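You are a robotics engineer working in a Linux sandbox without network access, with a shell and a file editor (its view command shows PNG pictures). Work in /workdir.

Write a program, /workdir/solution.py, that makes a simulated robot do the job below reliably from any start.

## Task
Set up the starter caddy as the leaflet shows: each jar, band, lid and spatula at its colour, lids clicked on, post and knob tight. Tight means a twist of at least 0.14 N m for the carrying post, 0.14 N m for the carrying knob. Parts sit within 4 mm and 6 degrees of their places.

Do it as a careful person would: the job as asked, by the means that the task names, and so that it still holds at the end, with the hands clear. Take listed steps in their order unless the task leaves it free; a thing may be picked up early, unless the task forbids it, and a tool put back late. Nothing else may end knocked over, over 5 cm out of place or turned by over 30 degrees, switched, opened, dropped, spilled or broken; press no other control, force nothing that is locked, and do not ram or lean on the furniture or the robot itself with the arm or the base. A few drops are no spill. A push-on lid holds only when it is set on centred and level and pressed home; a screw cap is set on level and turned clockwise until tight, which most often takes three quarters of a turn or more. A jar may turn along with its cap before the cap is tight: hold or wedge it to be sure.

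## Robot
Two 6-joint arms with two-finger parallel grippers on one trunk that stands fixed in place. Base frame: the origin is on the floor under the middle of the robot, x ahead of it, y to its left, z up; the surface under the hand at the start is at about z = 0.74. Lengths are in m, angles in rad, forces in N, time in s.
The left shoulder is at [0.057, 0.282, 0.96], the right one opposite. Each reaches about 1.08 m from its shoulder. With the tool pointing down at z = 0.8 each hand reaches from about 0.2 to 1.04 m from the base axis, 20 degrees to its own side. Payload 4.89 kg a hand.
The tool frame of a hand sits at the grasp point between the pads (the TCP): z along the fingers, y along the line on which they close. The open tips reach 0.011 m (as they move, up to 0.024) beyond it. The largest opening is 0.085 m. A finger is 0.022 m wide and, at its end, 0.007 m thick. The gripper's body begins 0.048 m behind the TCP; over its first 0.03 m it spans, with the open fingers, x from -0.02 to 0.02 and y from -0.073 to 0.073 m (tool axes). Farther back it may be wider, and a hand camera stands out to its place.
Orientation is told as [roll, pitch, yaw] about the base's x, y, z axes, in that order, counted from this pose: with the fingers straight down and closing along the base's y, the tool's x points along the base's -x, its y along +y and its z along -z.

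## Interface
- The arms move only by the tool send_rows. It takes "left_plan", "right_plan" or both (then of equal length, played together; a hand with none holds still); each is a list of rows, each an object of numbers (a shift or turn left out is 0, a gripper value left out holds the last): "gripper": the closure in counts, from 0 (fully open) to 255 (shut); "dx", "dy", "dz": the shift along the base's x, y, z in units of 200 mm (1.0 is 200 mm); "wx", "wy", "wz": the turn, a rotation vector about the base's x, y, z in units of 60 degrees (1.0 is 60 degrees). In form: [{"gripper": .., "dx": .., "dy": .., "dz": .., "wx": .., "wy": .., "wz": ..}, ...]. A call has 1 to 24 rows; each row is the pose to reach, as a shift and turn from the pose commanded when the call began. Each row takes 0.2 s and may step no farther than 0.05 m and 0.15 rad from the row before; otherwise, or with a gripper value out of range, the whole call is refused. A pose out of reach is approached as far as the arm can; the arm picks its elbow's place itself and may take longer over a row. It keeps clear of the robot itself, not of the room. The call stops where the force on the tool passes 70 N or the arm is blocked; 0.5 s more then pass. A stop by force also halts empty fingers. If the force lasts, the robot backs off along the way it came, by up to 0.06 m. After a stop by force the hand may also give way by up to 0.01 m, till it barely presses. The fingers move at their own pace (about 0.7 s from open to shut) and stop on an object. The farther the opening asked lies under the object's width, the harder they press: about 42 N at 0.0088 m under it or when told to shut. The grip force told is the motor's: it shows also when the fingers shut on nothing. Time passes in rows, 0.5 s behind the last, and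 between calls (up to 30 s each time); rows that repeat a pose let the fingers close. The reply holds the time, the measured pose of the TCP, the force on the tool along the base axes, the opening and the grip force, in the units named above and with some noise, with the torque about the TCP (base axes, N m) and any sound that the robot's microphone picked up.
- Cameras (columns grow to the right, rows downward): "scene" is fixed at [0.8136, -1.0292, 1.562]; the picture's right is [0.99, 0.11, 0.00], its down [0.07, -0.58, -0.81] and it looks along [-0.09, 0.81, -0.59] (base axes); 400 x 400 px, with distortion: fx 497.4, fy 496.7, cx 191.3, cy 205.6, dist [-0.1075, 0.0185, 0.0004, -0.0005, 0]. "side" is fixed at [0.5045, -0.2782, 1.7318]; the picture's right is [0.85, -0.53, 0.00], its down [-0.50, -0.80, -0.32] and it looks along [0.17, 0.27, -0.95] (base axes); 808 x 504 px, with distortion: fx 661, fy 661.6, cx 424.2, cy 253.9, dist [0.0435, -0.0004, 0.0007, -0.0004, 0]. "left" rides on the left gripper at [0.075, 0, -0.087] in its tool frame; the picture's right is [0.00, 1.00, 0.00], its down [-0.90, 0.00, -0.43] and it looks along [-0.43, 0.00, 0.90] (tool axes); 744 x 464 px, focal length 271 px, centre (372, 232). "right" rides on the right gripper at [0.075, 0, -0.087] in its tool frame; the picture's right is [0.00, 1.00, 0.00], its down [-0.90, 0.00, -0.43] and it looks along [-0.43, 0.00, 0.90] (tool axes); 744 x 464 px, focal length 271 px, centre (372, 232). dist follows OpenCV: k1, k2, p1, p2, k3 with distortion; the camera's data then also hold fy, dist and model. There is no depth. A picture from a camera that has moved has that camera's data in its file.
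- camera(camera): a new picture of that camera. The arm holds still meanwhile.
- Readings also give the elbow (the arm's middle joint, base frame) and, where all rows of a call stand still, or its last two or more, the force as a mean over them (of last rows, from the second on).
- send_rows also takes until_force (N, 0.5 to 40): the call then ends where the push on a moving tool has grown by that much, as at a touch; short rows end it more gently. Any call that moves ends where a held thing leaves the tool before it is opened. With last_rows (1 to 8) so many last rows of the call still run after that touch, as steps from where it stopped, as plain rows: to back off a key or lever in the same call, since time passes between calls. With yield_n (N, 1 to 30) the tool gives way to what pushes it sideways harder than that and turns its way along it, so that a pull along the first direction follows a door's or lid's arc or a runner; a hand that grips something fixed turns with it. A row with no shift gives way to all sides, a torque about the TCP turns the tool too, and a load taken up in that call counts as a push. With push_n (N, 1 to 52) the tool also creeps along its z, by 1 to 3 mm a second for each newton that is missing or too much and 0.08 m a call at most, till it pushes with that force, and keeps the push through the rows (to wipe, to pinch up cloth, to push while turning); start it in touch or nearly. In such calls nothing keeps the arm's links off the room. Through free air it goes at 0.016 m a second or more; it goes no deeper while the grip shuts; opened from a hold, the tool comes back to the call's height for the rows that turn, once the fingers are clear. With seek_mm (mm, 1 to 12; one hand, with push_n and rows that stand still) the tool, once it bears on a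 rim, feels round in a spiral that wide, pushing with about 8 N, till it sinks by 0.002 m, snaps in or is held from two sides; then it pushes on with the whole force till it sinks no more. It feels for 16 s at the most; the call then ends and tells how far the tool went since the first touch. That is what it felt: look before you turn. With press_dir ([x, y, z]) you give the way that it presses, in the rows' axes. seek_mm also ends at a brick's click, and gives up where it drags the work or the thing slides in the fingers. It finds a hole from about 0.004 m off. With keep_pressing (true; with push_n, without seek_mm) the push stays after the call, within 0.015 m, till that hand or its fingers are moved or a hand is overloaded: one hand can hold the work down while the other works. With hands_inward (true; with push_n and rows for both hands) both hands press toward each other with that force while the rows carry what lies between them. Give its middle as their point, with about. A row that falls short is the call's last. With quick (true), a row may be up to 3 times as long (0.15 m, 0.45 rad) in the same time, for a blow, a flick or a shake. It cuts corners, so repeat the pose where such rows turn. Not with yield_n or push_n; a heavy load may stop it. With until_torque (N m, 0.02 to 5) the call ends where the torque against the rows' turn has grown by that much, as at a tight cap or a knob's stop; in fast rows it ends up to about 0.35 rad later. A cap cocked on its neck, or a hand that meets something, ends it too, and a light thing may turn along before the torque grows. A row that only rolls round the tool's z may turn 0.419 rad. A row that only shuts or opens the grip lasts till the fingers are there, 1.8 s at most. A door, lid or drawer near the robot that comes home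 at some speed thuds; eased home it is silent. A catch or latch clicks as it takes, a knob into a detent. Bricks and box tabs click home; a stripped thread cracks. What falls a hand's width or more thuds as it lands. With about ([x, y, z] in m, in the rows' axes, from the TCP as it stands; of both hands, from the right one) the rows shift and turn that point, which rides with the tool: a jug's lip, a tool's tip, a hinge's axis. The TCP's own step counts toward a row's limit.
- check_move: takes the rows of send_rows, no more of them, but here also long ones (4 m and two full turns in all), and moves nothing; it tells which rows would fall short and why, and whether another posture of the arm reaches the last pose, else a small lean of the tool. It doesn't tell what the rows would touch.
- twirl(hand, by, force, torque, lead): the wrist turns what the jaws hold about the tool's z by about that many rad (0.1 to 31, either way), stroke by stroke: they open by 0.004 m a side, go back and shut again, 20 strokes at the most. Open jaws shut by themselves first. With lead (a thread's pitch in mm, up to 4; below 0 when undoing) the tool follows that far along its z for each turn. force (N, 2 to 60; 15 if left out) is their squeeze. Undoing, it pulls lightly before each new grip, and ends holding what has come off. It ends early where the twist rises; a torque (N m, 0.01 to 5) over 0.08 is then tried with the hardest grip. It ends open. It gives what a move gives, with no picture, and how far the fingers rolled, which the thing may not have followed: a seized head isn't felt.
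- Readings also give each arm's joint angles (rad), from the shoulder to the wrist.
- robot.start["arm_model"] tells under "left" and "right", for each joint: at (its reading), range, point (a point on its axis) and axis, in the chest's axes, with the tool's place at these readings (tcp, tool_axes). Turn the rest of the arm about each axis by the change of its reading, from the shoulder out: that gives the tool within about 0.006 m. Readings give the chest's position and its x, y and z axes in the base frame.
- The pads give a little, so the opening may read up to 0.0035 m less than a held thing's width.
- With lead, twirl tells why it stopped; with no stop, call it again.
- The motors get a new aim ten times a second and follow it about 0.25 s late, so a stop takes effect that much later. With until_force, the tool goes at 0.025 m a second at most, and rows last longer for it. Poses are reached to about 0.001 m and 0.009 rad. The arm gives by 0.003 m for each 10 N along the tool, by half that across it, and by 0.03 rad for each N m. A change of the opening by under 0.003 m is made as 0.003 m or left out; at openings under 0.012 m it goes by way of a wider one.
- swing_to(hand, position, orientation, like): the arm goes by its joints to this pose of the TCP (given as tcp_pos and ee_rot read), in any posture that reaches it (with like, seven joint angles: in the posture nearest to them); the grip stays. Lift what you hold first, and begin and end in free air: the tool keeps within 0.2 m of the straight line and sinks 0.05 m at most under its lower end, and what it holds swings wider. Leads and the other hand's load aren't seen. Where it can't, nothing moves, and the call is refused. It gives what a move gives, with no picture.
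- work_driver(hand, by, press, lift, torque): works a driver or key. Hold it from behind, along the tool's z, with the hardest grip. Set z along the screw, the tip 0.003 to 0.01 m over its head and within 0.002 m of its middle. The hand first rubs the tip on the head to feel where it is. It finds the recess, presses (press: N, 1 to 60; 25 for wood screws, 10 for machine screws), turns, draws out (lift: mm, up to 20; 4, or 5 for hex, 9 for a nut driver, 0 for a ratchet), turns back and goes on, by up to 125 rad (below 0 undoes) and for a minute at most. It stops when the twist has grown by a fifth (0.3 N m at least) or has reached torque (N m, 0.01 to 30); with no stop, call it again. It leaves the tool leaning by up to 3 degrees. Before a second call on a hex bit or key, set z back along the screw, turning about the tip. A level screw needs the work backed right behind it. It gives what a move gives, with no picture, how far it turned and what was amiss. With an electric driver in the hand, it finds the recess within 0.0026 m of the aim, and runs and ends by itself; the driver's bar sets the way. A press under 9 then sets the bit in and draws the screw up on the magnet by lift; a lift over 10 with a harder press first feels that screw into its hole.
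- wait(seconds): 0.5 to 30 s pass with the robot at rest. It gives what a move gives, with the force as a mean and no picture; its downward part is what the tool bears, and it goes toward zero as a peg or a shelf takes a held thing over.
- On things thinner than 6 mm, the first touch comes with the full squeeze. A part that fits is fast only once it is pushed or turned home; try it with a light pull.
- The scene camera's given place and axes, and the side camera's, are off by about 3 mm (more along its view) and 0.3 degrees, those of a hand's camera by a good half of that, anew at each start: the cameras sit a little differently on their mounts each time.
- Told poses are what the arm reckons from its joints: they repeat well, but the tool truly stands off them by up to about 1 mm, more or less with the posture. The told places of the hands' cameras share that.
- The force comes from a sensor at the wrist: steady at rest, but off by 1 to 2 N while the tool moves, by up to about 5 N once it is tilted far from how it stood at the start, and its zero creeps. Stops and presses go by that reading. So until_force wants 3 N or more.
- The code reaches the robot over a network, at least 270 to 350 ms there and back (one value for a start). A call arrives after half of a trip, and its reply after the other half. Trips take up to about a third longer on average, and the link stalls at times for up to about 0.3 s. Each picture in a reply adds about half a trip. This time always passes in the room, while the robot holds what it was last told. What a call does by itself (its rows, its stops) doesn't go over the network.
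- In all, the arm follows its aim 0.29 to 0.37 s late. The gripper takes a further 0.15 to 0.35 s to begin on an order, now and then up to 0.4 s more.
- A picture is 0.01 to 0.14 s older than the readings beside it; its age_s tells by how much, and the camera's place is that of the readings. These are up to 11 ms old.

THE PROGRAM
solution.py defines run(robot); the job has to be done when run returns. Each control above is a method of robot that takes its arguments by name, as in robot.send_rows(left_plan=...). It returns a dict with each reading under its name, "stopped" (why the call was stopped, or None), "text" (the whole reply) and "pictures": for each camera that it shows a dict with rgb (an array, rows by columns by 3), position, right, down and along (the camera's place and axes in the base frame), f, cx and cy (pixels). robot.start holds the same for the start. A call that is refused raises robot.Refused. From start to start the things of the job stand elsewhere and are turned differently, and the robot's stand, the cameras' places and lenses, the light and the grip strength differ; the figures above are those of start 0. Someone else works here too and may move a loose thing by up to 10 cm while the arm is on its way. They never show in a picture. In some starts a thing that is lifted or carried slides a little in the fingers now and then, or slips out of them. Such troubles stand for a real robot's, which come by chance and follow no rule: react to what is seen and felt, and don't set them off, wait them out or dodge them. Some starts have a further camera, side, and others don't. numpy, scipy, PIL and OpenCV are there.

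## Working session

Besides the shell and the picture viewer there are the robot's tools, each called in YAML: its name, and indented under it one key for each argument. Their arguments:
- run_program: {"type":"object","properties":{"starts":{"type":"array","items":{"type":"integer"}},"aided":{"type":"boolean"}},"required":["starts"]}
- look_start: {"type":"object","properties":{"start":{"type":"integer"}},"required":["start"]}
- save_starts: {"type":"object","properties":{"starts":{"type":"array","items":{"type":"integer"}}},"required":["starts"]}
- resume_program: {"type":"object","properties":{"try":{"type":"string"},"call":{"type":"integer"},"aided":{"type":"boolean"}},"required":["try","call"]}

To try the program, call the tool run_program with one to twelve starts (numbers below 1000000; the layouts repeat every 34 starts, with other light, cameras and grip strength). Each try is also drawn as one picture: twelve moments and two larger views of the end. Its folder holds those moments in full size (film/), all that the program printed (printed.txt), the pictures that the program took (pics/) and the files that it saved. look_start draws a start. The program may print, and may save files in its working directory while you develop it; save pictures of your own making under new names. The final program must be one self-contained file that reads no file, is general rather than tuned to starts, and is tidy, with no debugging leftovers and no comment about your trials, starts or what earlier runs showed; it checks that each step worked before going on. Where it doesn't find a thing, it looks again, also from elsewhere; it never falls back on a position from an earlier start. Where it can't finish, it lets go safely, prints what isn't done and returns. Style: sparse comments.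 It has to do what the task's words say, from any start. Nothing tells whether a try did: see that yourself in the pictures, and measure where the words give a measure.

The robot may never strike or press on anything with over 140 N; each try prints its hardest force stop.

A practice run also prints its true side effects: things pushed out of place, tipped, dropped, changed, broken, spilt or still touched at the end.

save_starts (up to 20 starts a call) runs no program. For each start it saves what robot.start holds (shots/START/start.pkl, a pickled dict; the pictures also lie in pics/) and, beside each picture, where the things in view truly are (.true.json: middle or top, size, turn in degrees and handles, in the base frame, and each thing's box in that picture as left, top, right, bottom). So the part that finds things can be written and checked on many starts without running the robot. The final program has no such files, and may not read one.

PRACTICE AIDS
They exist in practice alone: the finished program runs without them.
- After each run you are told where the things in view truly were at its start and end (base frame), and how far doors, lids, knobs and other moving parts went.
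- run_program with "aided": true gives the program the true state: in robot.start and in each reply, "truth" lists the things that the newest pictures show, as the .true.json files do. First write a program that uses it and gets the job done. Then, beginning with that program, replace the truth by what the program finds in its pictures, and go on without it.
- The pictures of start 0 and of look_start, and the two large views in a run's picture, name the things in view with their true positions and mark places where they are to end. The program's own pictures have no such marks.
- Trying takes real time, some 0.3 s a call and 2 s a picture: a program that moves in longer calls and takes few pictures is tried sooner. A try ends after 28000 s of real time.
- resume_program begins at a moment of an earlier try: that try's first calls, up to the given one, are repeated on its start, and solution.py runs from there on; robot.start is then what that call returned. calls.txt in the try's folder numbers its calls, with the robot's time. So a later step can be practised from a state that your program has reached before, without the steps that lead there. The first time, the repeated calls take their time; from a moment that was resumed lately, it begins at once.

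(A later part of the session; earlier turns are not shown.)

```bash
cd /workdir && cat src/60_grasp.py src/35_find.py
```

```text
# ---------------------------------------------------------------- choosing a grasp

ALL_ROUND = np.arange(0, 360, 10) * DEG
STEEPEST = 55 * DEG


class Hold:
    """Where the pads go: the width and height there, how far the tips reach past it, and the way flat faces look."""

    def __init__(self, width, height, past, facing=None, cost=0.0):
        self.width, self.height, self.past, self.facing, self.cost = width, height, past, facing, cost


HOLDS = {"post": [Hold(0.022, 0.106, 0.016), Hold(0.022, 0.06, 0.008, cost=2)],
         "knob": [Hold(0.034, 0.012, 0.008)],
         "jar": [Hold(0.048, 0.064, 0.011), Hold(0.0525, 0.025, 0.008, cost=3)],
         "band": [Hold(0.058, 0.007, 0.0045)],
         "lid": [Hold(0.055, 0.008, 0.005)],
         "spatula": [Hold(0.006, 0.117, 0.012, 0.0), Hold(0.021, 0.117, 0.012, math.pi / 2, 0.5), Hold(0.011, 0.06, 0.006, cost=4)],
         "pen": [Hold(0.014, 0.11, 0.014), Hold(0.013, 0.05, 0.006, cost=2)],
         "thermometer": [Hold(0.036, 0.105, 0.007), Hold(0.005, 0.078, 0.005, cost=2), Hold(0.005, 0.066, 0.005, cost=3)]}
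FINGERTIPS = Hold(0.02, 0.02, 0.0)


def backed(part, pose, tools, width, share=1.0):
    """The tool poses drawn back along the fingers till these are clear of the part."""
    spheres = part.spheres()
    highest = ((tools.inverse() @ pose).apply(spheres[:, :3])[..., 2] - spheres[:, 3]).min(-1)
    return tools @ Pose(np.multiply.outer(-share * np.clip(tip_reach(width) - highest + 0.03, 0.045, 0.1), Z))


def rate(arm, part, pose, tools, width, opening, lift, slack=0.0):
    """The cost of each tool pose for taking or leaving a part at a pose: coming, going and `lift` upward."""
    lean = math.pi - tilt_of(tools)
    gap = np.where(lean < STEEPEST + 30 * slack, 1.0, -1.0)
    for checked, wide in ((tools, width), (tools, opening), (backed(part, pose, tools, width), opening),
                          (backed(part, pose, tools, width, 0.5), opening),
                          (tools.shifted(lift * Z), width), (tools.shifted(lift / 2 * Z), width)):
        live = gap > 0.001
        if live.any():
            gap[live] = np.minimum(gap[live], arm.clearance(checked[live], wide, (part,), slack=slack))
    spare, roll, bend, _ = arm.links.solve(tools.shifted(lift * Z))
    cost = (2.5 * ramp(gap, 0.011, 0.001) ** 2 + 0.6 * ramp(spare, 0.05, 0.008) + 0.05 * roll ** 2
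            + 0.5 * ramp(bend, 35 * DEG, 62 * DEG) + 0.25 * (lean / (20 * DEG)) ** 2 + 0.15 * (lean > 2 * DEG))
    return np.where(gap > 0.001, cost, np.inf), roll


class Ways:
    """The ways in which one arm can take a part at one hold, as tool poses in the part's frame with their costs."""

    def __init__(self, arm, part, hold, gap, leans):
        self.arm, self.part, self.hold = arm, part, hold
        self.opening = min(FULL_OPENING, hold.width + 2 * gap)
        up = part.pose.R[2]
        spins = ALL_ROUND + heading(up) if hold.facing is None else vec(0, math.pi) + hold.facing
        spins, leans = (a.ravel() for a in np.meshgrid(spins, leans))
        axes = pointing(spins, leans)
        possible = (up @ axes[:, :, 2].T < -math.cos(STEEPEST)) & (np.abs(up @ axes[:, :, 1].T) < 0.75)
        axes, leans = axes[possible], leans[possible]
        tools, rise, enough = self._above_floor(axes)
        hand = hand_spheres(hold.width)
        enough &= (part.distance((part.pose @ tools).apply(hand[:, :3])) - hand[:, 3]).min(1) > -0.002
        tools, leans, rise = tools[enough], leans[enough], rise[enough]
        targets = part.pose @ tools
        cost, rolls = rate(arm, part, part.pose, targets, hold.width, self.opening, arm.world.lift_for(part))
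        for failed in arm.failures:
            cost += 3 * ramp(length((targets.R - failed.R).reshape(-1, 9)) + 20 * length(targets.p - failed.p), 1.3, 0.3)
        hides = (leans < -DEG) * (4.0 if part.kind == "thermometer" else 0.4)
        cost += hold.cost + hides + 100 * rise + 4 * (tools.R[:, :, 1] @ up) ** 2 + 0.5 * (gap < 0.008) + 0.15 * arm.resting
        order = np.argsort(cost)[:np.isfinite(cost).sum()]
        self.tools, self.leans, self.rolls, self.costs = tools[order], leans[order], rolls[order], cost[order]

    def _above_floor(self, axes):
        """Tool poses at the hold, raised where a pad's corner would meet the floor, and whether they still hold."""
        hold, pose = self.hold, self.part.pose
        centre, up = pose.apply(hold.height * Z), pose.R[2] @ axes
        across = (hold.width / 2 + 0.004) * axes[:, :, 1] @ pose.R.T
        free = centre[2] - np.maximum(self.arm.world.floor(centre + across), self.arm.world.floor(centre - across))
        corner = -up[:, 2] * hold.past + np.abs(up[:, 0]) * 0.011
        steep = length(up[:, ::2])
        rise = np.maximum(0, corner + np.abs(up[:, 1]) * (self.opening / 2 + 0.007) + 0.002 - free) / steep
        shift = rise[:, None] * unit(up * (1, 0, 1)) - (tip_reach(hold.width) - hold.past) * Z
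        return Pose(hold.height * Z, axes) @ Pose(shift), rise, corner / steep - rise > 0.003 - 0.18 * hold.width

    def plan(self, goal=None, depth=0.0, spins=ALL_ROUND):
        """The cheapest of them that also allows leaving the part at a goal, turned about its axis by one of `spins`."""
        if goal is None or not len(self.costs):
            return Plan(self, 0, self.costs[0]) if len(self.costs) else None
        rows = np.unique(self.leans, return_index=True)[1] if len(spins) > 2 else np.arange(len(self.costs))
        rows, spins = (a.ravel() for a in np.meshgrid(rows, spins))
        poses = goal @ Pose(np.zeros(3), spin(spins))
        cost, rolls = rate(self.arm, self.part, poses, poses @ self.tools[rows], self.hold.width, self.hold.width + 0.01, depth + HOVER)
        cost += self.costs[rows] + 0.08 * np.abs(rolls - self.rolls[rows])
        return Plan(self, rows[cost.argmin()], cost.min(), goal, depth) if np.isfinite(cost.min()) else None


class Plan:
    """One way to take a part, and where to leave it."""

    def __init__(self, ways, row, cost, goal=None, depth=0.0):
        self.arm, self.part, self.hold, self.opening = ways.arm, ways.part, ways.hold, ways.opening
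        self.tool, self.lean, self.cost, self.goal, self.depth = ways.tools[row], ways.leans[row], cost, goal, depth
        self.halfway, self.origin = False, None

    @property
    def target(self):
        return self.part.pose @ self.tool

    @property
    def approach(self):
        return backed(self.part, self.part.pose, self.target, self.hold.width)


def cheapest(plans):
    return min(filter(None, plans), key=lambda plan: plan.cost, default=None)


def ways_to_take(arms, part):
    holds = [hold for hold in HOLDS[part.kind] if hold.cost < 1 or not upright(part.pose)]
    leans = np.arange(-180, 180, 7.5 if upright(part.pose) else 3.75) * DEG
    return [Ways(arm, part, hold, gap, leans) for arm in arms for hold in holds for gap in (0.009, 0.005)]


def spins_in_seat(part):
    return vec(0, math.pi) if part.kind == "spatula" else ALL_ROUND


def plan_to_seat(world, ways):
    return cheapest(way.plan(world.goal(way.part), world.seats[way.part].depth, spins_in_seat(way.part)) for way in ways)


def plan_to_carry(arms, world, part, aside=False):
    """The best way to bring a part to its seat, or else to a place where it can be taken better."""
    ways, now = ways_to_take(arms, part), part.pose
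    best = None if aside else plan_to_seat(world, ways)
    if best and (best.cost < 6 or upright(now)):
        return best
    halfway = [cheapest(way.plan(pose, depth) for way in ways) for pose, depth in world.resting_places(part)]
    for plan in sorted(filter(None, halfway), key=lambda plan: plan.cost)[:16]:
        if best and plan.cost + 5.5 > best.cost:
            break
        part.pose = plan.goal
        then = plan_to_seat(world, ways_to_take(arms, part))
        part.pose = now
        if then or aside or plan.goal.R[2, 2] > now.R[2, 2] + 0.6:
            plan.halfway, plan.cost = True, plan.cost + 2 + (then.cost if then else 12)
            best = cheapest([best, plan])
    return best


def plan_looks(arms, world, spot, count, back):
    """An arm and its tool poses that show a spot well from different sides, from about `back` away."""
    yaws, leans, backs = (a.ravel() for a in np.meshgrid(ALL_ROUND[::2], np.arange(-15, 46, 15) * DEG, back * vec(1, 1.3, 1.7)))
    tools = Pose(spot, pointing(yaws, leans)) @ Pose(np.outer(-backs, Z))
    eyes = (tools @ CAMERA).p
    hidden = world.hiding()(spot + 0.03 * np.vstack([np.zeros(3), radial(math.pi * spaced(6))]), eyes[:, None])
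    shown, options = (1.15 - hidden.mean(1)) * np.sqrt(back / backs) * (tools.p[:, 2] > TABLE + 0.11), []
    for arm in arms:
        roll = arm.links.solve(tools)[1]
        worth, total, rows = shown * (arm.clearance(tools, FULL_OPENING) > 0.02) * (1 - 0.04 * roll ** 2), 0, []
        while len(rows) < count and worth.max() > 0:
            rows.append(worth.argmax())
            total += worth.max()
            worth = worth * ramp(length(unit(eyes - spot) - unit(eyes[rows[-1]] - spot)), 0, 0.7)
        rows.sort(key=lambda row: roll[row] * (-1 if arm.links.solve(arm.aim)[1] > 0 else 1))
        options.append((total * (0.85 if arm.resting else 1), arm, [tools[row] for row in rows]))
    return max(options, key=lambda row: row[0])[1:]


# ---------------------------------------------------------------- finding things

WORK_AREA = vec(0.2, -0.62), vec(1.2, 0.62)
ON_TABLE = vec(0.01, 0.01, 0, 0, 0, 0.1)


def grid(low, high, step, height=TABLE):
    xs, ys = np.arange(low[0], high[0] + 1e-6, step), np.arange(low[1], high[1] + 1e-6, step)
    return np.stack([*np.meshgrid(xs, ys), np.full((len(ys), len(xs)), height)], -1)


def square(middle, half):
    return middle[:2] - half, middle[:2] + half


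def coverage(views, mask, points):
    """How much the pictures show of one colour at these points."""
    total, seen = 0, 0.5
    for view in views:
        pixels = view.project(points)
        shown = view.open_at(pixels)
        total, seen = total + shown * view.mask_at(mask, pixels), seen + shown
    return total / seen


def promising(views, mask, area, height, size, step, most, allowed=None):
    """The places at one height where a patch of a colour and size stands out most."""
    cells = grid(*area, step, height)
    share, wide = coverage(views, mask, cells), int(size / step) // 2 * 2 + 1
    share = (cv2.blur(share, (wide, wide)) - 0.7 * cv2.blur(share, (2 * wide + 5, 2 * wide + 5))).ravel()
    cells = cells.reshape(-1, 3)[np.argsort(-share)[:min((share > 0.02).sum(), 8 * most)]]
    return (cells[allowed(cells)] if allowed else cells)[:most]


def crossed(places, rotations, anchor=0.0):
    """Every rotation at every place, which lies on the thing's axis at the height `anchor`."""
    rotations = np.tile(rotations, (len(places), 1, 1)).reshape(-1, 3, 3)
    return Pose(np.repeat(places, len(rotations) // max(1, len(places)), 0) - anchor * rotations[:, :, 2], rotations)


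def scores_of(outlines, poses, views, gap=2.5 * MM):
    chunks = [likeness(outlines, poses[k:k + 2000], views, gap) for k in range(0, len(poses.p) if views else 0, 2000)]
    return np.concatenate(chunks) if chunks else np.zeros(len(poses.p))


def best_of(outlines, poses, views, gap=2.5 * MM):
    scores = scores_of(outlines, poses, views, gap)
    return (poses[scores.argmax()], scores.max()) if len(scores) else (None, 0.0)


def around(pose, span, step, turns=(0.0,), anchor=0.0):
    middle = pose.apply(anchor * Z)
    return crossed(grid(middle - span, middle + span, step, middle[2]).reshape(-1, 3), spin(np.array(turns)) @ pose.R, anchor)


def seeing(views, points):
    return [view for view in views if view.open_at(view.project(np.atleast_2d(points))).any()]


def find_base(base, views, area=WORK_AREA):
    places = promising(views, "wood", area, TABLE + BASE_TOP, 0.17, 8 * MM, 60) - BASE_TOP * Z
    pose, score = best_of(base.outlines, crossed(places, spin(np.arange(0, 360, 5) * DEG)), views, 5 * MM)
    if pose:
        pose, score = best_of(base.outlines, around(pose, 8 * MM, 2 * MM, np.arange(-4, 5) * DEG), views)
    return pose, score


def find_standing(part, views, area, allowed=None, floor=TABLE, axes=np.eye(3)):
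    mask, anchor, size = part.clue
    places = promising(views, mask, area, floor + anchor, size, 3 * MM if size < 0.02 else 4 * MM, 900, allowed)
    pose, score = best_of(part.outlines, crossed(places, axes, anchor), seeing(views, places))
    return best_of(part.outlines, around(pose, 3 * MM, 1.5 * MM), views) if pose else (None, 0.0)


def find_stems(part, views, area, room):
    """The likeliest poses of the thermometer on the table, best first; `room` gives the distance to other things."""
    outlines, spheres, found = part.outlines + STEM_ON_TABLE, part.spheres(), []
    for height, slope in ((0.0095, 9.3 * DEG), (0.0158, 2.5 * DEG)):
        places = promising(views, "metal", area, TABLE + height, 0.004, 3 * MM, 900, lambda at: room(at) > 0)
        chosen = seeing(views, places)
        poses = crossed(places, spin(np.arange(0, 360, 6) * DEG) @ turn((math.pi / 2 - slope) * Y), 0.05)
        poses = poses[np.argsort(-scores_of(STEM_ON_TABLE[:1], poses, chosen))[:5000]]
        poses = poses[(room(poses.apply(spheres[:, :3])) - spheres[:, 3]).min(1, initial=1) > -3 * MM]
        scores = scores_of(outlines, poses, chosen)
        for _ in range(6):
            if scores.max(initial=0) > 0:
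                pose = poses[scores.argmax()]
                scores[(length(poses.p - pose.p) < 0.015) & (poses.R[:, :, 2] @ pose.R[:, 2] > 0.95)] = 0
                for span, step, wide in ((9 * MM, 3 * MM, 3 * DEG), (2 * MM, MM, DEG)):
                    pose, score = best_of(outlines, around(pose, span, step, np.arange(-2, 3) * wide, 0.05), chosen, 1.5 * MM)
                found.append((score, pose))
    return [pose for _, pose in sorted(found, key=lambda row: -row[0])]


def directions(step):
    """Rotations that point z every way, about `step` apart, with y level."""
    rows = [spin(math.pi * spaced(math.ceil(2 * math.pi * math.sin(tilt) / step))) @ turn(tilt * Y)
            for tilt in np.arange(step / 2, math.pi, step)]
    return np.concatenate(rows)


def unrest(part, poses, room):
    """How far each pose is from one in which the part rests on something, without being in the table."""
    spheres = part.spheres()
    centres = poses.apply(spheres[:, :3])
    over_table = centres[..., 2] - TABLE - spheres[:, 3]
    gaps = np.maximum(0, np.minimum(room(centres) - spheres[:, 3], over_table))
    beside = (centres - centres.mean(1, keepdims=True)) @ radial(math.pi * spaced(8)).T
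    return np.maximum((gaps[..., None] + 0.5 * np.maximum(0, -beside)).min(1).max(1), -over_table.min(1))


def find_anyhow(part, views, area, room):
    """The likeliest poses of a part that may lie or lean in any way; `room` gives the distance to other things."""
    mask, anchor, size = part.clue
    step, random = 4 * MM, np.random.default_rng(0)
    cells = np.stack([grid(*area, step, height) for height in TABLE + np.arange(0.003, 0.14, step)])
    share, wide = coverage(views, mask, cells), round(size / step) // 2 * 2 + 1
    share = uniform_filter(share, wide, mode="nearest") - 0.7 * uniform_filter(share, 2 * wide + 5, mode="nearest")
    peaks = (share == maximum_filter(share, 7)) & (share > 0.03)
    peaks = cells[peaks][np.argsort(-share[peaks])[:6]]
    rotations = directions(12 * DEG if size > 0.02 else 8 * DEG)
    if part.kind == "spatula":
        rotations = np.concatenate([rotations @ spin(roll * DEG) for roll in (30, 90, 150)])
    starts, shift = [], max(3 * MM, size / 7)
    for peak in peaks:
        poses = crossed(peak + shift * np.vstack([np.zeros(3), np.eye(3), -np.eye(3)]), rotations, anchor)
        poses = poses[unrest(part, poses, room) < 0.01]
        scores = scores_of(part.outlines, poses, seeing(views, peak), max(2 * MM, size / 10))
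        for _ in range(3 if len(scores) else 0):
            starts.append((scores.max(), poses[scores.argmax()]))
            scores[poses.R[:, :, 2] @ starts[-1][1].R[:, 2] > 0.85] = 0
    found = []
    for _, pose in sorted(starts, key=lambda row: -row[0])[:6]:
        for scale in (1.5, 1, 1, 0.7, 0.5, 0.35, 0.25, 0.15):
            jitter = random.normal(size=(400, 6)) * scale * np.linspace(0, 1, 400)[:, None]
            poses = pose @ Pose(anchor * Z + jitter[:, :3] * shift, turn(jitter[:, 3:] * 10 * DEG)) @ Pose(-anchor * Z)
            scores = scores_of(part.outlines, poses, views, max(1.5 * MM, scale * size / 15))
            pose = poses[np.argmax(scores * ramp(unrest(part, poses, room), 0.04, 0.003))]
        found.append(pose)
    return found


def fit_held(part, pose, view, doubt, hidden):
    """The pose of a part in the fingers, in which it may have slid down or turned; `doubt` is that of its place across."""
    pads = view.tool @ Pose(0.008 * Z)
    rock = 0.022 if part.kind in ("spatula", "thermometer") else 0.002
    best, quality = fit(part.outlines, pose, [view], vec(doubt, 0.0005, 0.0003, rock, 0.002, 0), hidden, pads)
    guesses = [(down, 0, vec(max(doubt, 0.001), 0.0005, 0.002, rock, 0.004, 0)) for down in (0.002, 0.0045, 0.007, 0.011)]
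    guesses += [(down, angle * DEG, vec(0.0015, 0.0005, 0.002, rock, 0.04, 0))
                for angle in (-3, 3, -7, 7, -12, 12, -18, 18) for down in (0.0, 0.004, 0.008)]

    def unlikely(down, angle):
        return 0.04 + 8 * abs(down) + 0.1 * (abs(angle) > DEG) + 0.6 * abs(angle)

    for down, angle, spread in guesses:
        if quality + unlikely(down, angle) < 0.95:
            start = (pads.nudged(vec(0, 0, 0, 0, angle, 0)) @ pads.inverse() @ pose).shifted(-down * Z)
            moved, share = fit(part.outlines, start, [view], spread, hidden, pads)
            share -= unlikely(moved.p[2] - pose.p[2], length(turn_between(pose.R, moved.R)))
            if share > quality:
                best, quality = moved, share
    return best, quality


def swung_to_tip(pose, view):
    """Swings a held thermometer about its dial till its tip lies where the stem ends in the picture."""
    tip, dial = view.project(pose.apply(np.array([0 * DIAL, DIAL])))
    along, scale = unit(tip - dial), view.f / length(pose.p - view.pose.p)
    steps = np.arange(max(-35, 45 - length(tip - dial)), 35, 0.5)
    if len(steps) < 90:
        return pose
    across = np.append(np.linspace(-1.6, 1.6, 5) * MM * scale, vec(-1, 1) * (2.2 * MM * scale + 2))
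    pixels = tip + np.outer(across, along[::-1] * (1, -1))[:, None] + np.outer(steps, along)
    colour = np.log(np.maximum(view.sample(pixels), 1e-3))
    colour -= 0.5 * colour.mean(-1, keepdims=True)
    sides_of_stem = np.concatenate([colour[5:], colour[5:].mean(0, keepdims=True)])
    distinct = length(colour[:5, None] - sides_of_stem).min(1).max(0) + 0.01
    stem = np.clip(2 * np.log(distinct / min(0.2, 2 * np.percentile(distinct, 20))), -0.6, 1)
    stem[~view.open_at(pixels[2])] = -0.3
    angles, pivot = np.arange(-20, 20, 0.1), Pose(pose.apply(DIAL), view.tool.R)
    poses = pivot @ Pose(np.zeros(3), turn(np.outer(angles * DEG, Y))) @ pivot.inverse() @ pose
    covered = np.interp((view.project(poses.p) - tip) @ along, steps + 0.25, np.cumsum(stem) / 2)
    return poses[np.argmax(covered - np.log1p((angles / 0.7) ** 2))]


def raised_points(views):
    """Textured spots that two pictures agree on, in space."""
    sift, features = cv2.SIFT_create(1200, contrastThreshold=0.02), []
    for view in views:
        keys, looks = sift.detectAndCompute(cv2.cvtColor(view.rgb, cv2.COLOR_RGB2GRAY), view.free)
        if len(keys) > 10:
            features.append((view.pose.p, view.rays(np.array([key.pt for key in keys])), unit(np.sqrt(looks))))
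    points = [np.zeros((0, 3))]
    for (eye, rays, looks), (other_eye, other_rays, other_looks) in itertools.combinations(features, 2):
        apart = other_eye - eye
        alike = (np.abs(unit(np.cross(rays, apart)) @ other_rays.T) < 0.012) * (looks @ other_looks.T)
        match, best = alike.argmax(1), alike.max(1)
        alike[np.arange(len(match)), match] = 0
        cos = dot(rays, other_rays[match])
        depth = (rays @ apart - cos * (other_rays[match] @ apart)) / (1 - cos ** 2 + 1e-9)
        good = (best > 0.88) & (1 - best < 0.7 * (1 - alike.max(1))) & (cos < 0.99) & (depth > 0.08)
        points.append((eye + rays * depth[:, None])[good])
    points = np.vstack(points)
    return points[(points[:, 2] > TABLE + 0.035) & (points[:, 2] < TABLE + 0.3)]


def leaning_plane(points, headings):
    """The leaflet's plane with the most points on it (x along its foot, y up its face), and those points' x."""
    backward = radial(headings)
    depth = backward @ points.T - (points[:, 2] - TABLE) * math.tan(LEAN_OF_LEAFLETS)
    votes = np.array([np.histogram(row, 500, (0, 2))[0] for row in depth], np.float32)
    way, step = np.unravel_index(cv2.blur(votes, (3, 1)).argmax(), votes.shape)
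    plane = Pose(backward[way] * (step + 0.5) * 0.004 + TABLE * Z,
                 spin(headings[way] - math.pi / 2) @ turn((math.pi / 2 - LEAN_OF_LEAFLETS) * X))

    def moved(x):
        return Pose(plane.p + x[0] * backward[way], spin(x[1]) @ plane.R)

    plane = moved(adjust(lambda x: moved(x).inverse().apply(points)[:, 2] / MM, vec(0.02, 0.03), np.zeros(2), 4, 5))
    local = plane.inverse().apply(points)
    return plane @ Pose(0.1515 * Y), local[np.abs(local[:, 2]) < 0.006, 0]


def find_leaflets(views):
    """The caddy's leaflet, placed by its coloured top view, and any other that stands in line with it."""
    points = raised_points(views)
    plane, spread = leaning_plane(points, np.arange(-90, 91) * DEG)
    if len(spread) < 25:
        return []
    first = make_leaflet()
    first.pose, _ = best_of(first.outlines, plane @ Pose(np.outer(np.median(spread) + np.arange(-0.2, 0.2, 0.002), X)), views)
    leaflets, local = [first], first.pose.inverse().apply(points)
    for side in (-1, 1):
        beside = points[(side * local[:, 0] > 0.24) & (np.abs(local[:, 2]) < 0.15)]
        plane, spread = leaning_plane(beside, heading(-first.pose.R[:, 2]) + np.arange(-12, 13) * DEG)
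        if len(spread) >= 8:
            leaflets.append(make_leaflet())
            leaflets[-1].pose = plane @ Pose((np.sort(spread * side)[1] + 0.17) * side * X)
    return leaflets
```

```bash
cd /workdir && cat src/30_parts.py src/25_outline.py src/90_debug.py
```

```text
# ---------------------------------------------------------------- the kit
# Each thing has its origin at its foot and z along its axis.

BASE_TOP, FLOOR_OF_WELLS, FLOOR_OF_HOLES, RACK_TOP = 0.028, 0.01, 0.006, 0.032
CORNERS = {"blue": vec(1, -1), "green": vec(-1, -1), "yellow": vec(1, 1), "red": vec(-1, 1)}
WELL, SPATULA_HOLE, PEN_HOLE, THERMOMETER_HOLE = vec(0.05, 0.042), vec(0.103, 0.042), vec(0, 0.062), vec(0, -0.062)
LABEL, LABEL_SIZE = vec(0.068, 0.079), vec(0.044, 0.0065)
KNOB_PROFILE = np.array([(16.9, 2.8), (17, 21), (16.6, 22.5), (14.8, 25.3), (12.7, 28.1), (6, 31.5)]) * MM
DIAL = 0.105 * Z
LEAN_OF_LEAFLETS = 30 * DEG


class Part:
    """A thing with its looks, its solid form as (radius or half sizes, low, high) rows, and its last known pose."""

    def __init__(self, kind, colour, solids, outlines, clue=None):
        self.kind, self.colour, self.solids, self.outlines, self.clue = kind, colour, solids, outlines, clue
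        self.name = f"{colour} {kind}" if colour else kind
        self.height = max(high for _, _, high in solids)
        self.radius = max(np.max(size) for size, _, _ in solids)
        self.extent = max(math.hypot(np.linalg.norm(size), max(-low, high)) for size, low, high in solids)
        self.pose = None

    @property
    def middle(self):
        return self.pose.apply(self.height / 2 * Z)

    def corners(self, margin):
        for size, low, high in self.solids:
            outline = (np.add(size, margin) * list(CORNERS.values()) if np.ndim(size)
                       else (size + margin) * radial(math.pi * spaced(12))[:, :2])
            yield np.array([(x, y, z) for x, y in outline for z in (low, high + margin / 2)])

    def spheres(self):
        rows = []
        for size, low, high in self.solids:
            wide = np.max(size)
            r = min(wide, 0.0055)
            circle = (wide - r) * radial(math.pi * spaced(1 if wide == r else 4 if wide < 0.012 else 10))
            rows += [(x, y, z, r) for z in np.linspace(low + r, high - r, 1 + int((high - low) / 0.014)) for x, y, _ in circle]
        return np.array(rows)

    def distance(self, points):
        local = (points - self.pose.p) @ self.pose.R
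        best = np.inf
        for size, low, high in self.solids:
            up = np.abs(local[..., 2] - (low + high) / 2) - (high - low) / 2
            if np.ndim(size):
                gaps = np.abs(local[..., :2]) - size
                out = length(np.maximum(gaps, 0)) + np.minimum(gaps.max(-1), 0)
            else:
                out = length(local[..., :2]) - size
            best = np.minimum(best, np.hypot(np.maximum(out, 0), np.maximum(up, 0)) + np.minimum(np.maximum(out, up), 0))
        return best


def cylinder(radius, low, high, count=12):
    return [ring(radius, low, "foot", count=count), ring(radius, high, "top", count=count), sides(radius, low, high, 2)]


def shaft_end(radius):
    return Outline([ring(radius, 0, "foot", count=6, span=0.6), sides(radius, 0.003, 0.025, 4)], None, weight=0)


def make_base():
    labels = [Outline([block((*(s * LABEL - LABEL_SIZE), BASE_TOP), (*(s * LABEL + LABEL_SIZE), BASE_TOP), (8, 2, 0), flat=True)], colour)
              for colour, s in CORNERS.items()]
    wells = [ring(0.0272, BASE_TOP, at=s * WELL, count=20) for s in CORNERS.values()]
    holes = [ring(0.006, BASE_TOP, at=s * SPATULA_HOLE, count=10) for s in CORNERS.values()]
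    holes += [ring(0.007, BASE_TOP, at=PEN_HOLE, count=10), ring(0.003, BASE_TOP, at=THERMOMETER_HOLE, count=6)]
    rim = block((-0.12, -0.088, 0), (0.12, 0.088, BASE_TOP), (10, 8, 0), span=0.95)
    return Part("base", None, [((0.12, 0.088), 0, BASE_TOP), (0.004, 0, 0.04)],
                labels + [Outline([rim], None, "plain"), Outline(wells, None, weight=0), Outline(holes, None, weight=0)])


def make_box(pose, size, height):
    box = Part("box", None, [(size, 0, height)], [])
    box.pose = pose
    return box


def make_rack():
    rim = block((-0.028, -0.152, 0), (0.028, 0.152, RACK_TOP), (4, 14, 1), span=0.9)
    return Part("rack", None, [((0.028, 0.152), 0, RACK_TOP)], [Outline([rim], "brown", "plain")])


def make_leaflet():
    discs = [Outline([ring(0.011, 0, at=(0.101, -0.1045) + s * (0.0195, 0.017), count=8)], colour) for colour, s in CORNERS.items()]
    return Part("leaflet", None, [((0.21, 0.1515), -0.17, 0)], discs)


def make_cup():
    return Part("cup", None, [(0.026, 0, 0.04)], [Outline(cylinder(0.0255, 0.001, 0.039), "green")], ("green", 0.02, 0.05))


def make_jar(colour):
    sleeve = [ring(0.0264, 0.0012, "foot"), sides(0.0264, 0.003, 0.038, 6)]
    return Part("jar", colour, [(0.02625, 0, 0.04), (0.024, 0.04, 0.078)],
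                [Outline(sleeve, colour, weight=2), Outline([ring(0.0225, 0.0395, "foot", span=0.8)], None, colour, exact=False),
                 Outline([on_axis(0.045, 0.06, 3)], "dough", "dough")], (colour, 0.012, 0.05))


def make_band(colour):
    hole = [ring(0.0243, 0.0103, "foot", count=8, span=0.6), ring(0.0243, 0.0013, "top", count=8, span=0.6)]
    return Part("band", colour, [(0.029, 0, 0.012)],
                [Outline(cylinder(0.0291, 0.0012, 0.0106), colour), Outline(hole, None, colour)], (colour, 0.006, 0.05))


def make_lid(colour):
    return Part("lid", colour, [(0.0275, 0, 0.016)],
                [Outline(cylinder(0.0274, 0.0004, 0.015), colour, weight=2), Outline([on_axis(0.004, 0.012, 3)], colour, colour)],
                (colour, 0.008, 0.04))


def make_knob():
    return Part("knob", None, [(0.017, 0, 0.032)],
                [Outline([barrel(KNOB_PROFILE)], "brown", weight=2), Outline([on_axis(0.006, 0.024, 3)], "brown", "brown"),
                 Outline([barrel(KNOB_PROFILE)], "brown", "plain", exact=False)], ("brown", 0.015, 0.025))


def make_post():
    head = [ring(0.011, 0.1239, "top", count=12), ring(0.0034, 0.1357, "top", count=8, span=0.8)]
    return Part("post", None, [(0.011, 0, 0.124), (0.004, 0.124, 0.136)],
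                [Outline([on_axis(0.04, 0.11)], "brown", "brown"), Outline([sides(0.011, 0.035, 0.12, 10)], "brown"),
                 Outline(head, None, weight=0.5), shaft_end(0.011)], ("brown", 0.09, 0.015))


def make_spatula(colour):
    blade = [plate((0.0075, 0.0024, 0.092), (0.0103, 0.0024, 0.099), 3), plate((0.0108, 0.0024, 0.102), (0.0108, 0.0024, 0.126), 4),
             plate((0.005, 0.0024, 0.1316), (0, 0.0024, 0.1316), 3)]
    return Part("spatula", colour, [(0.0055, 0, 0.096), ((0.011, 0.003), 0.09, 0.132)],
                [Outline([on_axis(0.1, 0.124)], colour, colour), Outline([on_axis(0.04, 0.08)], "wood", "wood"),
                 Outline(blade, colour, weight=2), Outline([sides(0.0055, 0.03, 0.086, 8)], None, weight=0.5), shaft_end(0.0055)],
                (colour, 0.112, 0.008))


def make_pen():
    return Part("pen", None, [(0.0065, 0, 0.084), (0.007, 0.084, 0.128)],
                [Outline([on_axis(0.09, 0.118)], "dark", "dark"), Outline([on_axis(0.04, 0.075)], "plain", "plain"),
                 Outline([sides(0.007, 0.088, 0.122, 8), ring(0.0067, 0.1259, "top", count=6)], "dark"),
                 Outline([sides(0.0067, 0.03, 0.078, 8)], None, weight=0.5), shaft_end(0.0067)],
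                ("dark", 0.104, 0.008))


def make_thermometer():
    dial = [ring(0.018, 0.1005, "foot", count=10), sides(0.018, 0.101, 0.108, 2), ring(0.0172, 0.1098, count=16)]
    return Part("thermometer", None, [(0.0025, 0, 0.1), (0.018, 0.1, 0.11)],
                [Outline([on_axis(0.1, 0.108, 2)], "plain", "plain", 0.5), Outline(dial, None, weight=2),
                 Outline([under_dial(sides(0.0023, 0.03, 0.088, 10))], None),
                 Outline([under_dial(sides(0.0022, 0.008, 0.028, 4))], None, weight=0)],
                ("plain", 0.105, 0.03))


STEM_ON_TABLE = [Outline([on_axis(0.008, 0.085, 8)], "metal", "metal"), Outline([sides(0.011, 0.005, 0.08, 4)], "bare", "bare", 0.5)]


# ---------------------------------------------------------------- outlines
# A tracer takes the eye in a thing's own frame and gives points on an edge, the edge's direction,
# the way outward and a weight for each point.

def spaced(count):
    return (np.arange(count) + 0.5) / count * 2 - 1


def radial(angle):
    return np.stack([np.cos(angle), np.sin(angle), np.zeros_like(angle)], -1)


def tangent_angle(eye, radius):
    return np.arccos(np.minimum(1, radius / length(eye[:, None, :2])))


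def ring(radius, height, part="all", at=(0, 0), count=16, span=1.0):
    """A circle; of a cylinder's "foot" or "top" only the arc that lies on its silhouette."""
    centre = vec(*at, height)

    def trace(eye):
        eye = eye - centre
        middle, half = heading(eye)[:, None], np.full((len(eye), 1), math.pi)
        if part != "all":
            near = (eye[:, None, 2] > 0) == (part == "foot")
            half = np.where(near, tangent_angle(eye, radius), math.pi - tangent_angle(eye, radius))
            middle = np.where(near, middle, middle + math.pi)
        out = radial(middle + half * span * spaced(count))
        return centre + radius * out, np.cross(Z, out), out, np.minimum(1, half) * np.ones(count)
    return trace


def sides(radius, low, high, count=6):
    heights = np.tile((low + high + (high - low) * spaced(count)) / 2, 2)

    def trace(eye):
        half = tangent_angle(eye, radius)
        out = radial(heading(eye)[:, None] + half * np.repeat((-1, 1), count))
        return radius * out + heights[:, None] * Z, Z + 0 * out, out, np.minimum(1, half) * np.ones(2 * count)
    return trace


def barrel(profile, count=24):
    """The silhouette of a convex solid of revolution with (radius, height) rows."""
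    radii, heights = np.array(profile).T
    angles = math.pi * spaced(count)[:, None]

    def trace(eye):
        points = heights.mean() * Z
        sight = unit(points - eye)[:, None]
        first = unit(np.cross(sight, Z + 1e-3 * X))
        out = first * np.cos(angles) + np.cross(sight, first) * np.sin(angles)
        for _ in range(2):
            best = np.argmax(length(out[..., None, :2]) * radii + out[..., 2:] * heights, -1)
            points = radial(heading(out)) * radii[best][..., None] + heights[best][..., None] * Z
            sight = unit(points - eye[:, None])
            out = unit(out - sight * dot(out, sight)[..., None])
        return points, np.cross(out, sight), out, np.ones(out.shape[:2])
    return trace


def creases(rows, flat=False):
    """Rows of a point, its edge's direction and the two faces that meet there; shown where one of them faces the eye."""
    points, along, first, second = np.array(rows).transpose(1, 0, 2)

    def trace(eye):
        back = eye[:, None] - points
        shown = ((dot(back, first) > 0) != (dot(back, second) > 0)) | flat
        out = (first + second) * (1, 1, not flat)
        return points + 0 * back, along + 0 * back, out + 0 * back, shown * (1.0 if flat else 2.0)
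    return trace


def block(low, high, counts, flat=False, span=0.8):
    """The silhouette of a box, with `counts` points on the edges along x, y and z; `flat` for a printed patch."""
    middle, half = (vec(*low) + high) / 2, (vec(*high) - low) / 2
    rows = []
    for axis in range(3):
        along, first, second = np.roll(np.eye(3), -axis, 0)
        for a, b in itertools.product((-1, 1), repeat=2):
            if not flat or a * first[2] + b * second[2] > 0:
                rows += [(middle + half * (along * t * span + a * first + b * second), along, a * first, b * second)
                         for t in spaced(counts[axis])]
    return creases(rows, flat)


def plate(first, last, count):
    """The silhouette of a straight edge of a plate and of its mirror images in x and y."""
    first, last = vec(*first), vec(*last)
    along = unit(last - first)
    return creases([np.array([(first + last + t * (last - first)) / 2, along, np.cross(Y, along), Y]) * (*corner, 1)
                    for corner in itertools.product((-1, 1), repeat=2) for t in spaced(count)])


def under_dial(tracer, radius=0.019, height=0.104):
    """Leaves out what a disc higher up the axis covers."""
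    def trace(eye):
        points, along, out, weight = tracer(eye)
        back = eye[:, None] - points
        share = (height - points[..., 2]) / np.maximum(back[..., 2], 1e-6)
        return points, along, out, weight * (length((points + share[..., None] * back)[..., :2]) > radius)
    return trace


def spots(*points):
    points = np.array(points, float)
    return lambda eye: (points + 0 * eye[:, None], *np.zeros((2, len(eye), len(points), 3)),
                        np.ones((len(eye), len(points))))


def on_axis(low, high, count=5):
    return spots(*np.linspace(low, high, count)[:, None] * Z)


class Outline:
    """Edges with one colour inside and, if given, another outside; the same colour twice marks a filled area.

    The weight counts in searching; only exact outlines count in measuring."""

    def __init__(self, tracers, inside, outside=None, weight=1.0, exact=True):
        self.tracers, self.inside, self.outside, self.weight = tracers, inside, outside, weight
        self.filled = inside is not None and inside == outside
        self.exact = exact and not self.filled

    def edges(self, poses, eye):
        local = np.atleast_2d(poses.inverse().apply(eye))
        points, along, out, weight = (np.concatenate(a, 1) for a in zip(*(trace(local) for trace in self.tracers)))
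        normal = unit(np.cross(along, points - local[:, None]))
        normal *= np.sign(dot(normal, out))[..., None]
        return poses.apply(points), normal @ np.swapaxes(poses.R, -1, -2), weight

    def contrast(self, view, inner, outer):
        if self.inside is None and self.outside is None:
            first, second = view.linear[view.cells(inner)], view.linear[view.cells(outer)]
            return ramp(length(first - second) / length(first + second), 0.03, 0.15)
        first = view.mask_at(self.inside, inner) if self.inside else 1 - view.mask_at(self.outside, inner)
        return first * (view.mask_at(self.outside, outer) if self.outside else 1 - view.mask_at(self.inside, outer))


def likeness(outlines, poses, views, gap=2.5 * MM, hidden=None, unseen=0.13):
    """How well the pictures agree with a thing at each of the poses, from 0 to 1."""
    score = 0
    for outline in outlines:
        total, seen = 0.15 * unseen, 0.15
        for view in views if outline.weight else ():
            points, normal, weight = outline.edges(poses, view.pose.p)
            inner, outer = view.project(points - gap * normal), view.project(points + gap * normal)
            weight = weight * view.open_at(inner) * view.open_at(outer)
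            if hidden:
                weight = weight * ~hidden(points, view.pose.p)
            total = total + (weight * outline.contrast(view, inner, outer)).mean(1)
            seen = seen + weight.mean(1)
        score = score + outline.weight * np.log(total / seen)
    return np.exp(score / sum(outline.weight for outline in outlines))


class Marks:
    """Edges found in one picture within `reach` pixels of where a thing's outlines should lie."""

    def __init__(self, outlines, pose, view, reach, hidden=None):
        self.view, self.expected = view, 0
        found = [np.zeros((0, 7))]
        for outline in outlines:
            if outline.exact:
                points, normal, weight = (a[0] for a in outline.edges(pose, view.pose.p))
                keep = (weight > 0.3) & view.open_at(view.project(points))
                if hidden and keep.any():
                    keep[keep] = ~hidden(points[keep], view.pose.p)
                if keep.any():
                    self.expected += keep.sum()
                    found.append(self._search(outline, points[keep], normal[keep], reach))
        found = np.vstack(found)
        self.points, self.pixels, self.across = pose.inverse().apply(found[:, :3]), found[:, 3:5], found[:, 5:]

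    def _search(self, outline, points, normal, reach):
        view = self.view
        centres, across = view.project(points), unit((normal @ view.pose.R)[:, :2])
        steps = np.arange(-reach - 1.5, reach + 1.6, 0.5)
        line = centres[:, None] + across[:, None] * steps[:, None]
        beside = (across[:, ::-1] * (1, -1))[:, None]
        colour = sum(view.sample(line + k * beside) for k in (-1, 0, 1)) / 3
        strength = length(colour[:, 3:] - colour[:, :-3]) / np.sqrt(np.abs(colour.mean((1, 2)))[:, None] + 0.01)
        steps, line = (steps[3:] + steps[:-3])[1:-1] / 2, (line[:, 3:] + line[:, :-3])[:, 1:-1] / 2
        before, middle, after = strength[:, :-2], strength[:, 1:-1], strength[:, 2:]
        gate = np.maximum(*(outline.contrast(view, line - k * across[:, None], line + k * across[:, None])
                            for k in (1.3, 2.5)))
        good = (middle >= before) & (middle > after) & (middle > 0.05) & (gate > 0.25) & view.open_at(line)
        merit = good * middle * gate / (1 + (steps / reach) ** 2)
        rows = np.flatnonzero(merit.max(1) > 0)
        best = rows, merit[rows].argmax(1)
        offset = steps[best[1]] + 0.25 * (after - before)[best] / (2 * middle - before - after)[best]
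        return np.hstack([points[rows], centres[rows] + across[rows] * offset[:, None], across[rows]])

    def residuals(self, pose, camera=None):
        return dot(self.view.project(pose.apply(self.points), camera) - self.pixels, self.across)


def fit(outlines, pose, views, spread, hidden=None, pivot=None, reaches=(5, 3, 2)):
    """Moves a pose onto the edges in the pictures, by about `spread` in the axes of `pivot`.

    Also gives the share of the outline that was found."""
    pivot, local = (pivot, pivot.inverse() @ pose) if pivot else (pose, Pose(np.zeros(3)))
    x, cameras = np.zeros(6), [view.pose for view in views]

    def residuals(y):
        moved = pivot.nudged(y) @ local
        return np.concatenate([np.zeros(0)] + [m.residuals(moved, camera) for m, camera in zip(marks, cameras)])

    for reach in reaches:
        marks = [Marks(outlines, pivot.nudged(x) @ local, view, reach, hidden) for view in views]
        x = adjust(residuals, spread, x, reach / 3)
    return pivot.nudged(x) @ local, np.exp(-0.7 * residuals(x) ** 2).sum() / max(12, sum(m.expected for m in marks))


def calibrate(arm, outlines, pose, views):
    """Finds how a hand's camera really sits on its mount, from pictures of the base taken all round."""
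    spread = vec(0.02, 0.02, 0, 0, 0, 0.1, 0.002, 0.002, 0.002, 0.004, 0.004, 0.004)
    x = np.concatenate([np.zeros(6), arm.mount])
    for reach in (8, 6, 3, 2, 2):
        marks = [Marks(outlines, pose.nudged(x[:6]), view, reach) for view in views]
        x = adjust(lambda y: np.concatenate([m.residuals(pose.nudged(y[:6]), m.view.told.nudged(y[6:])) for m in marks]),
                   spread, x, reach / 3)
        arm.mount = x[6:]
    return pose.nudged(x[:6])


import pickle, traceback, time as _time
_LOG, _JOB = [], []
def dbg(*a):
    with open('log.txt', 'a') as f: print(*a, file=f)
def mm(v): return np.round(np.asarray(v) * 1e3, 1).tolist()
def said(r): return [l for l in r['text'].split('\n') if not l.startswith(('time', 'left_', 'right_', 'chest', 'left joints', 'right joints'))]
def _state(world):
    return dict(parts={p.name: (p.pose.p, p.pose.R) for p in [world.base, world.rack] + world.parts if p.pose},
                scenery=[(q.pose.p, q.pose.R) for q in world.scenery if q.kind == 'leaflet'], seated=[p.name for p in world.seated],
                boxes=[(q.pose.p, q.pose.R, q.solids) for q in world.scenery if q.kind != 'leaflet'])
def dump(world): pickle.dump(_state(world), open('world.pkl', 'wb'))
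_picture = Arm.picture
def _pic(self):
    class Spy:
        def camera(_, camera):
            Spy.r = robot.camera(camera=camera); return Spy.r
    robot, self.robot = self.robot, Spy()
    try: v = _picture(self)
    finally: self.robot = robot
    r = Spy.r
    _LOG.append(dict(tag='', arm=self.name, tool=(self.tool.p, self.tool.R), opening=self.opening, mount=self.mount.copy(), time=self.reply['time'],
                     cam={k: x for k, x in r['pictures'][self.name].items() if k != 'rgb'}, truth=r.get('truth'), world=_state(self.world),
                     held=self.held and self.held.name, in_hand=self.held and (self.in_hand.p, self.in_hand.R)))
    v.entry = _LOG[-1]; v.index = len(_LOG) - 1
    return v
Arm.picture = _pic
def note(tag, view, part=None): view.entry['tag'] = tag + (' ' + part.name if part else '')
_NAMES = {'jar': 'starter jar', 'band': 'level band', 'spatula': 'jar spatula', 'lid': 'jar lid', 'pen': 'marker pen', 'thermometer': 'long thermometer', 'post': 'post', 'knob': 'knob'}
def off(part, pose, views):
    if not pose: return ''
    c = pose.apply(part.height / 2 * Z)
    T = [t for v in views for t in v.entry['truth'] or [] if _NAMES[part.kind] in t['name'] and length(np.array(t['centre']) - c) < 0.03]
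    if not T: return ''
    t = min(T, key=lambda t: length(np.array(t['centre']) - c))
    return f"TRUE-est {mm(np.array(t['centre']) - c)} tilt {t['tilt']}"
_read = Arm.read
def _rd(self, reply):
    s = [l for l in said(reply) if l.strip()] if 'text' in reply and reply is not self.robot.start else []
    if any('heard' in l or 'left the tool' in l or 'reach' in l or 'blocked' in l for l in s): dbg('    !', round(reply['time']), self.name, [l[:110] for l in s])
    _read(self, reply)
Arm.read = _rd
_run = run
def run(robot):
    t = _time.process_time()
    try: _run(robot)
    except Exception: dbg(traceback.format_exc()); print(traceback.format_exc()[-300:])
    finally: pickle.dump(_LOG, open('log.pkl', 'wb')); dbg('cpu', round(_time.process_time() - t))
```

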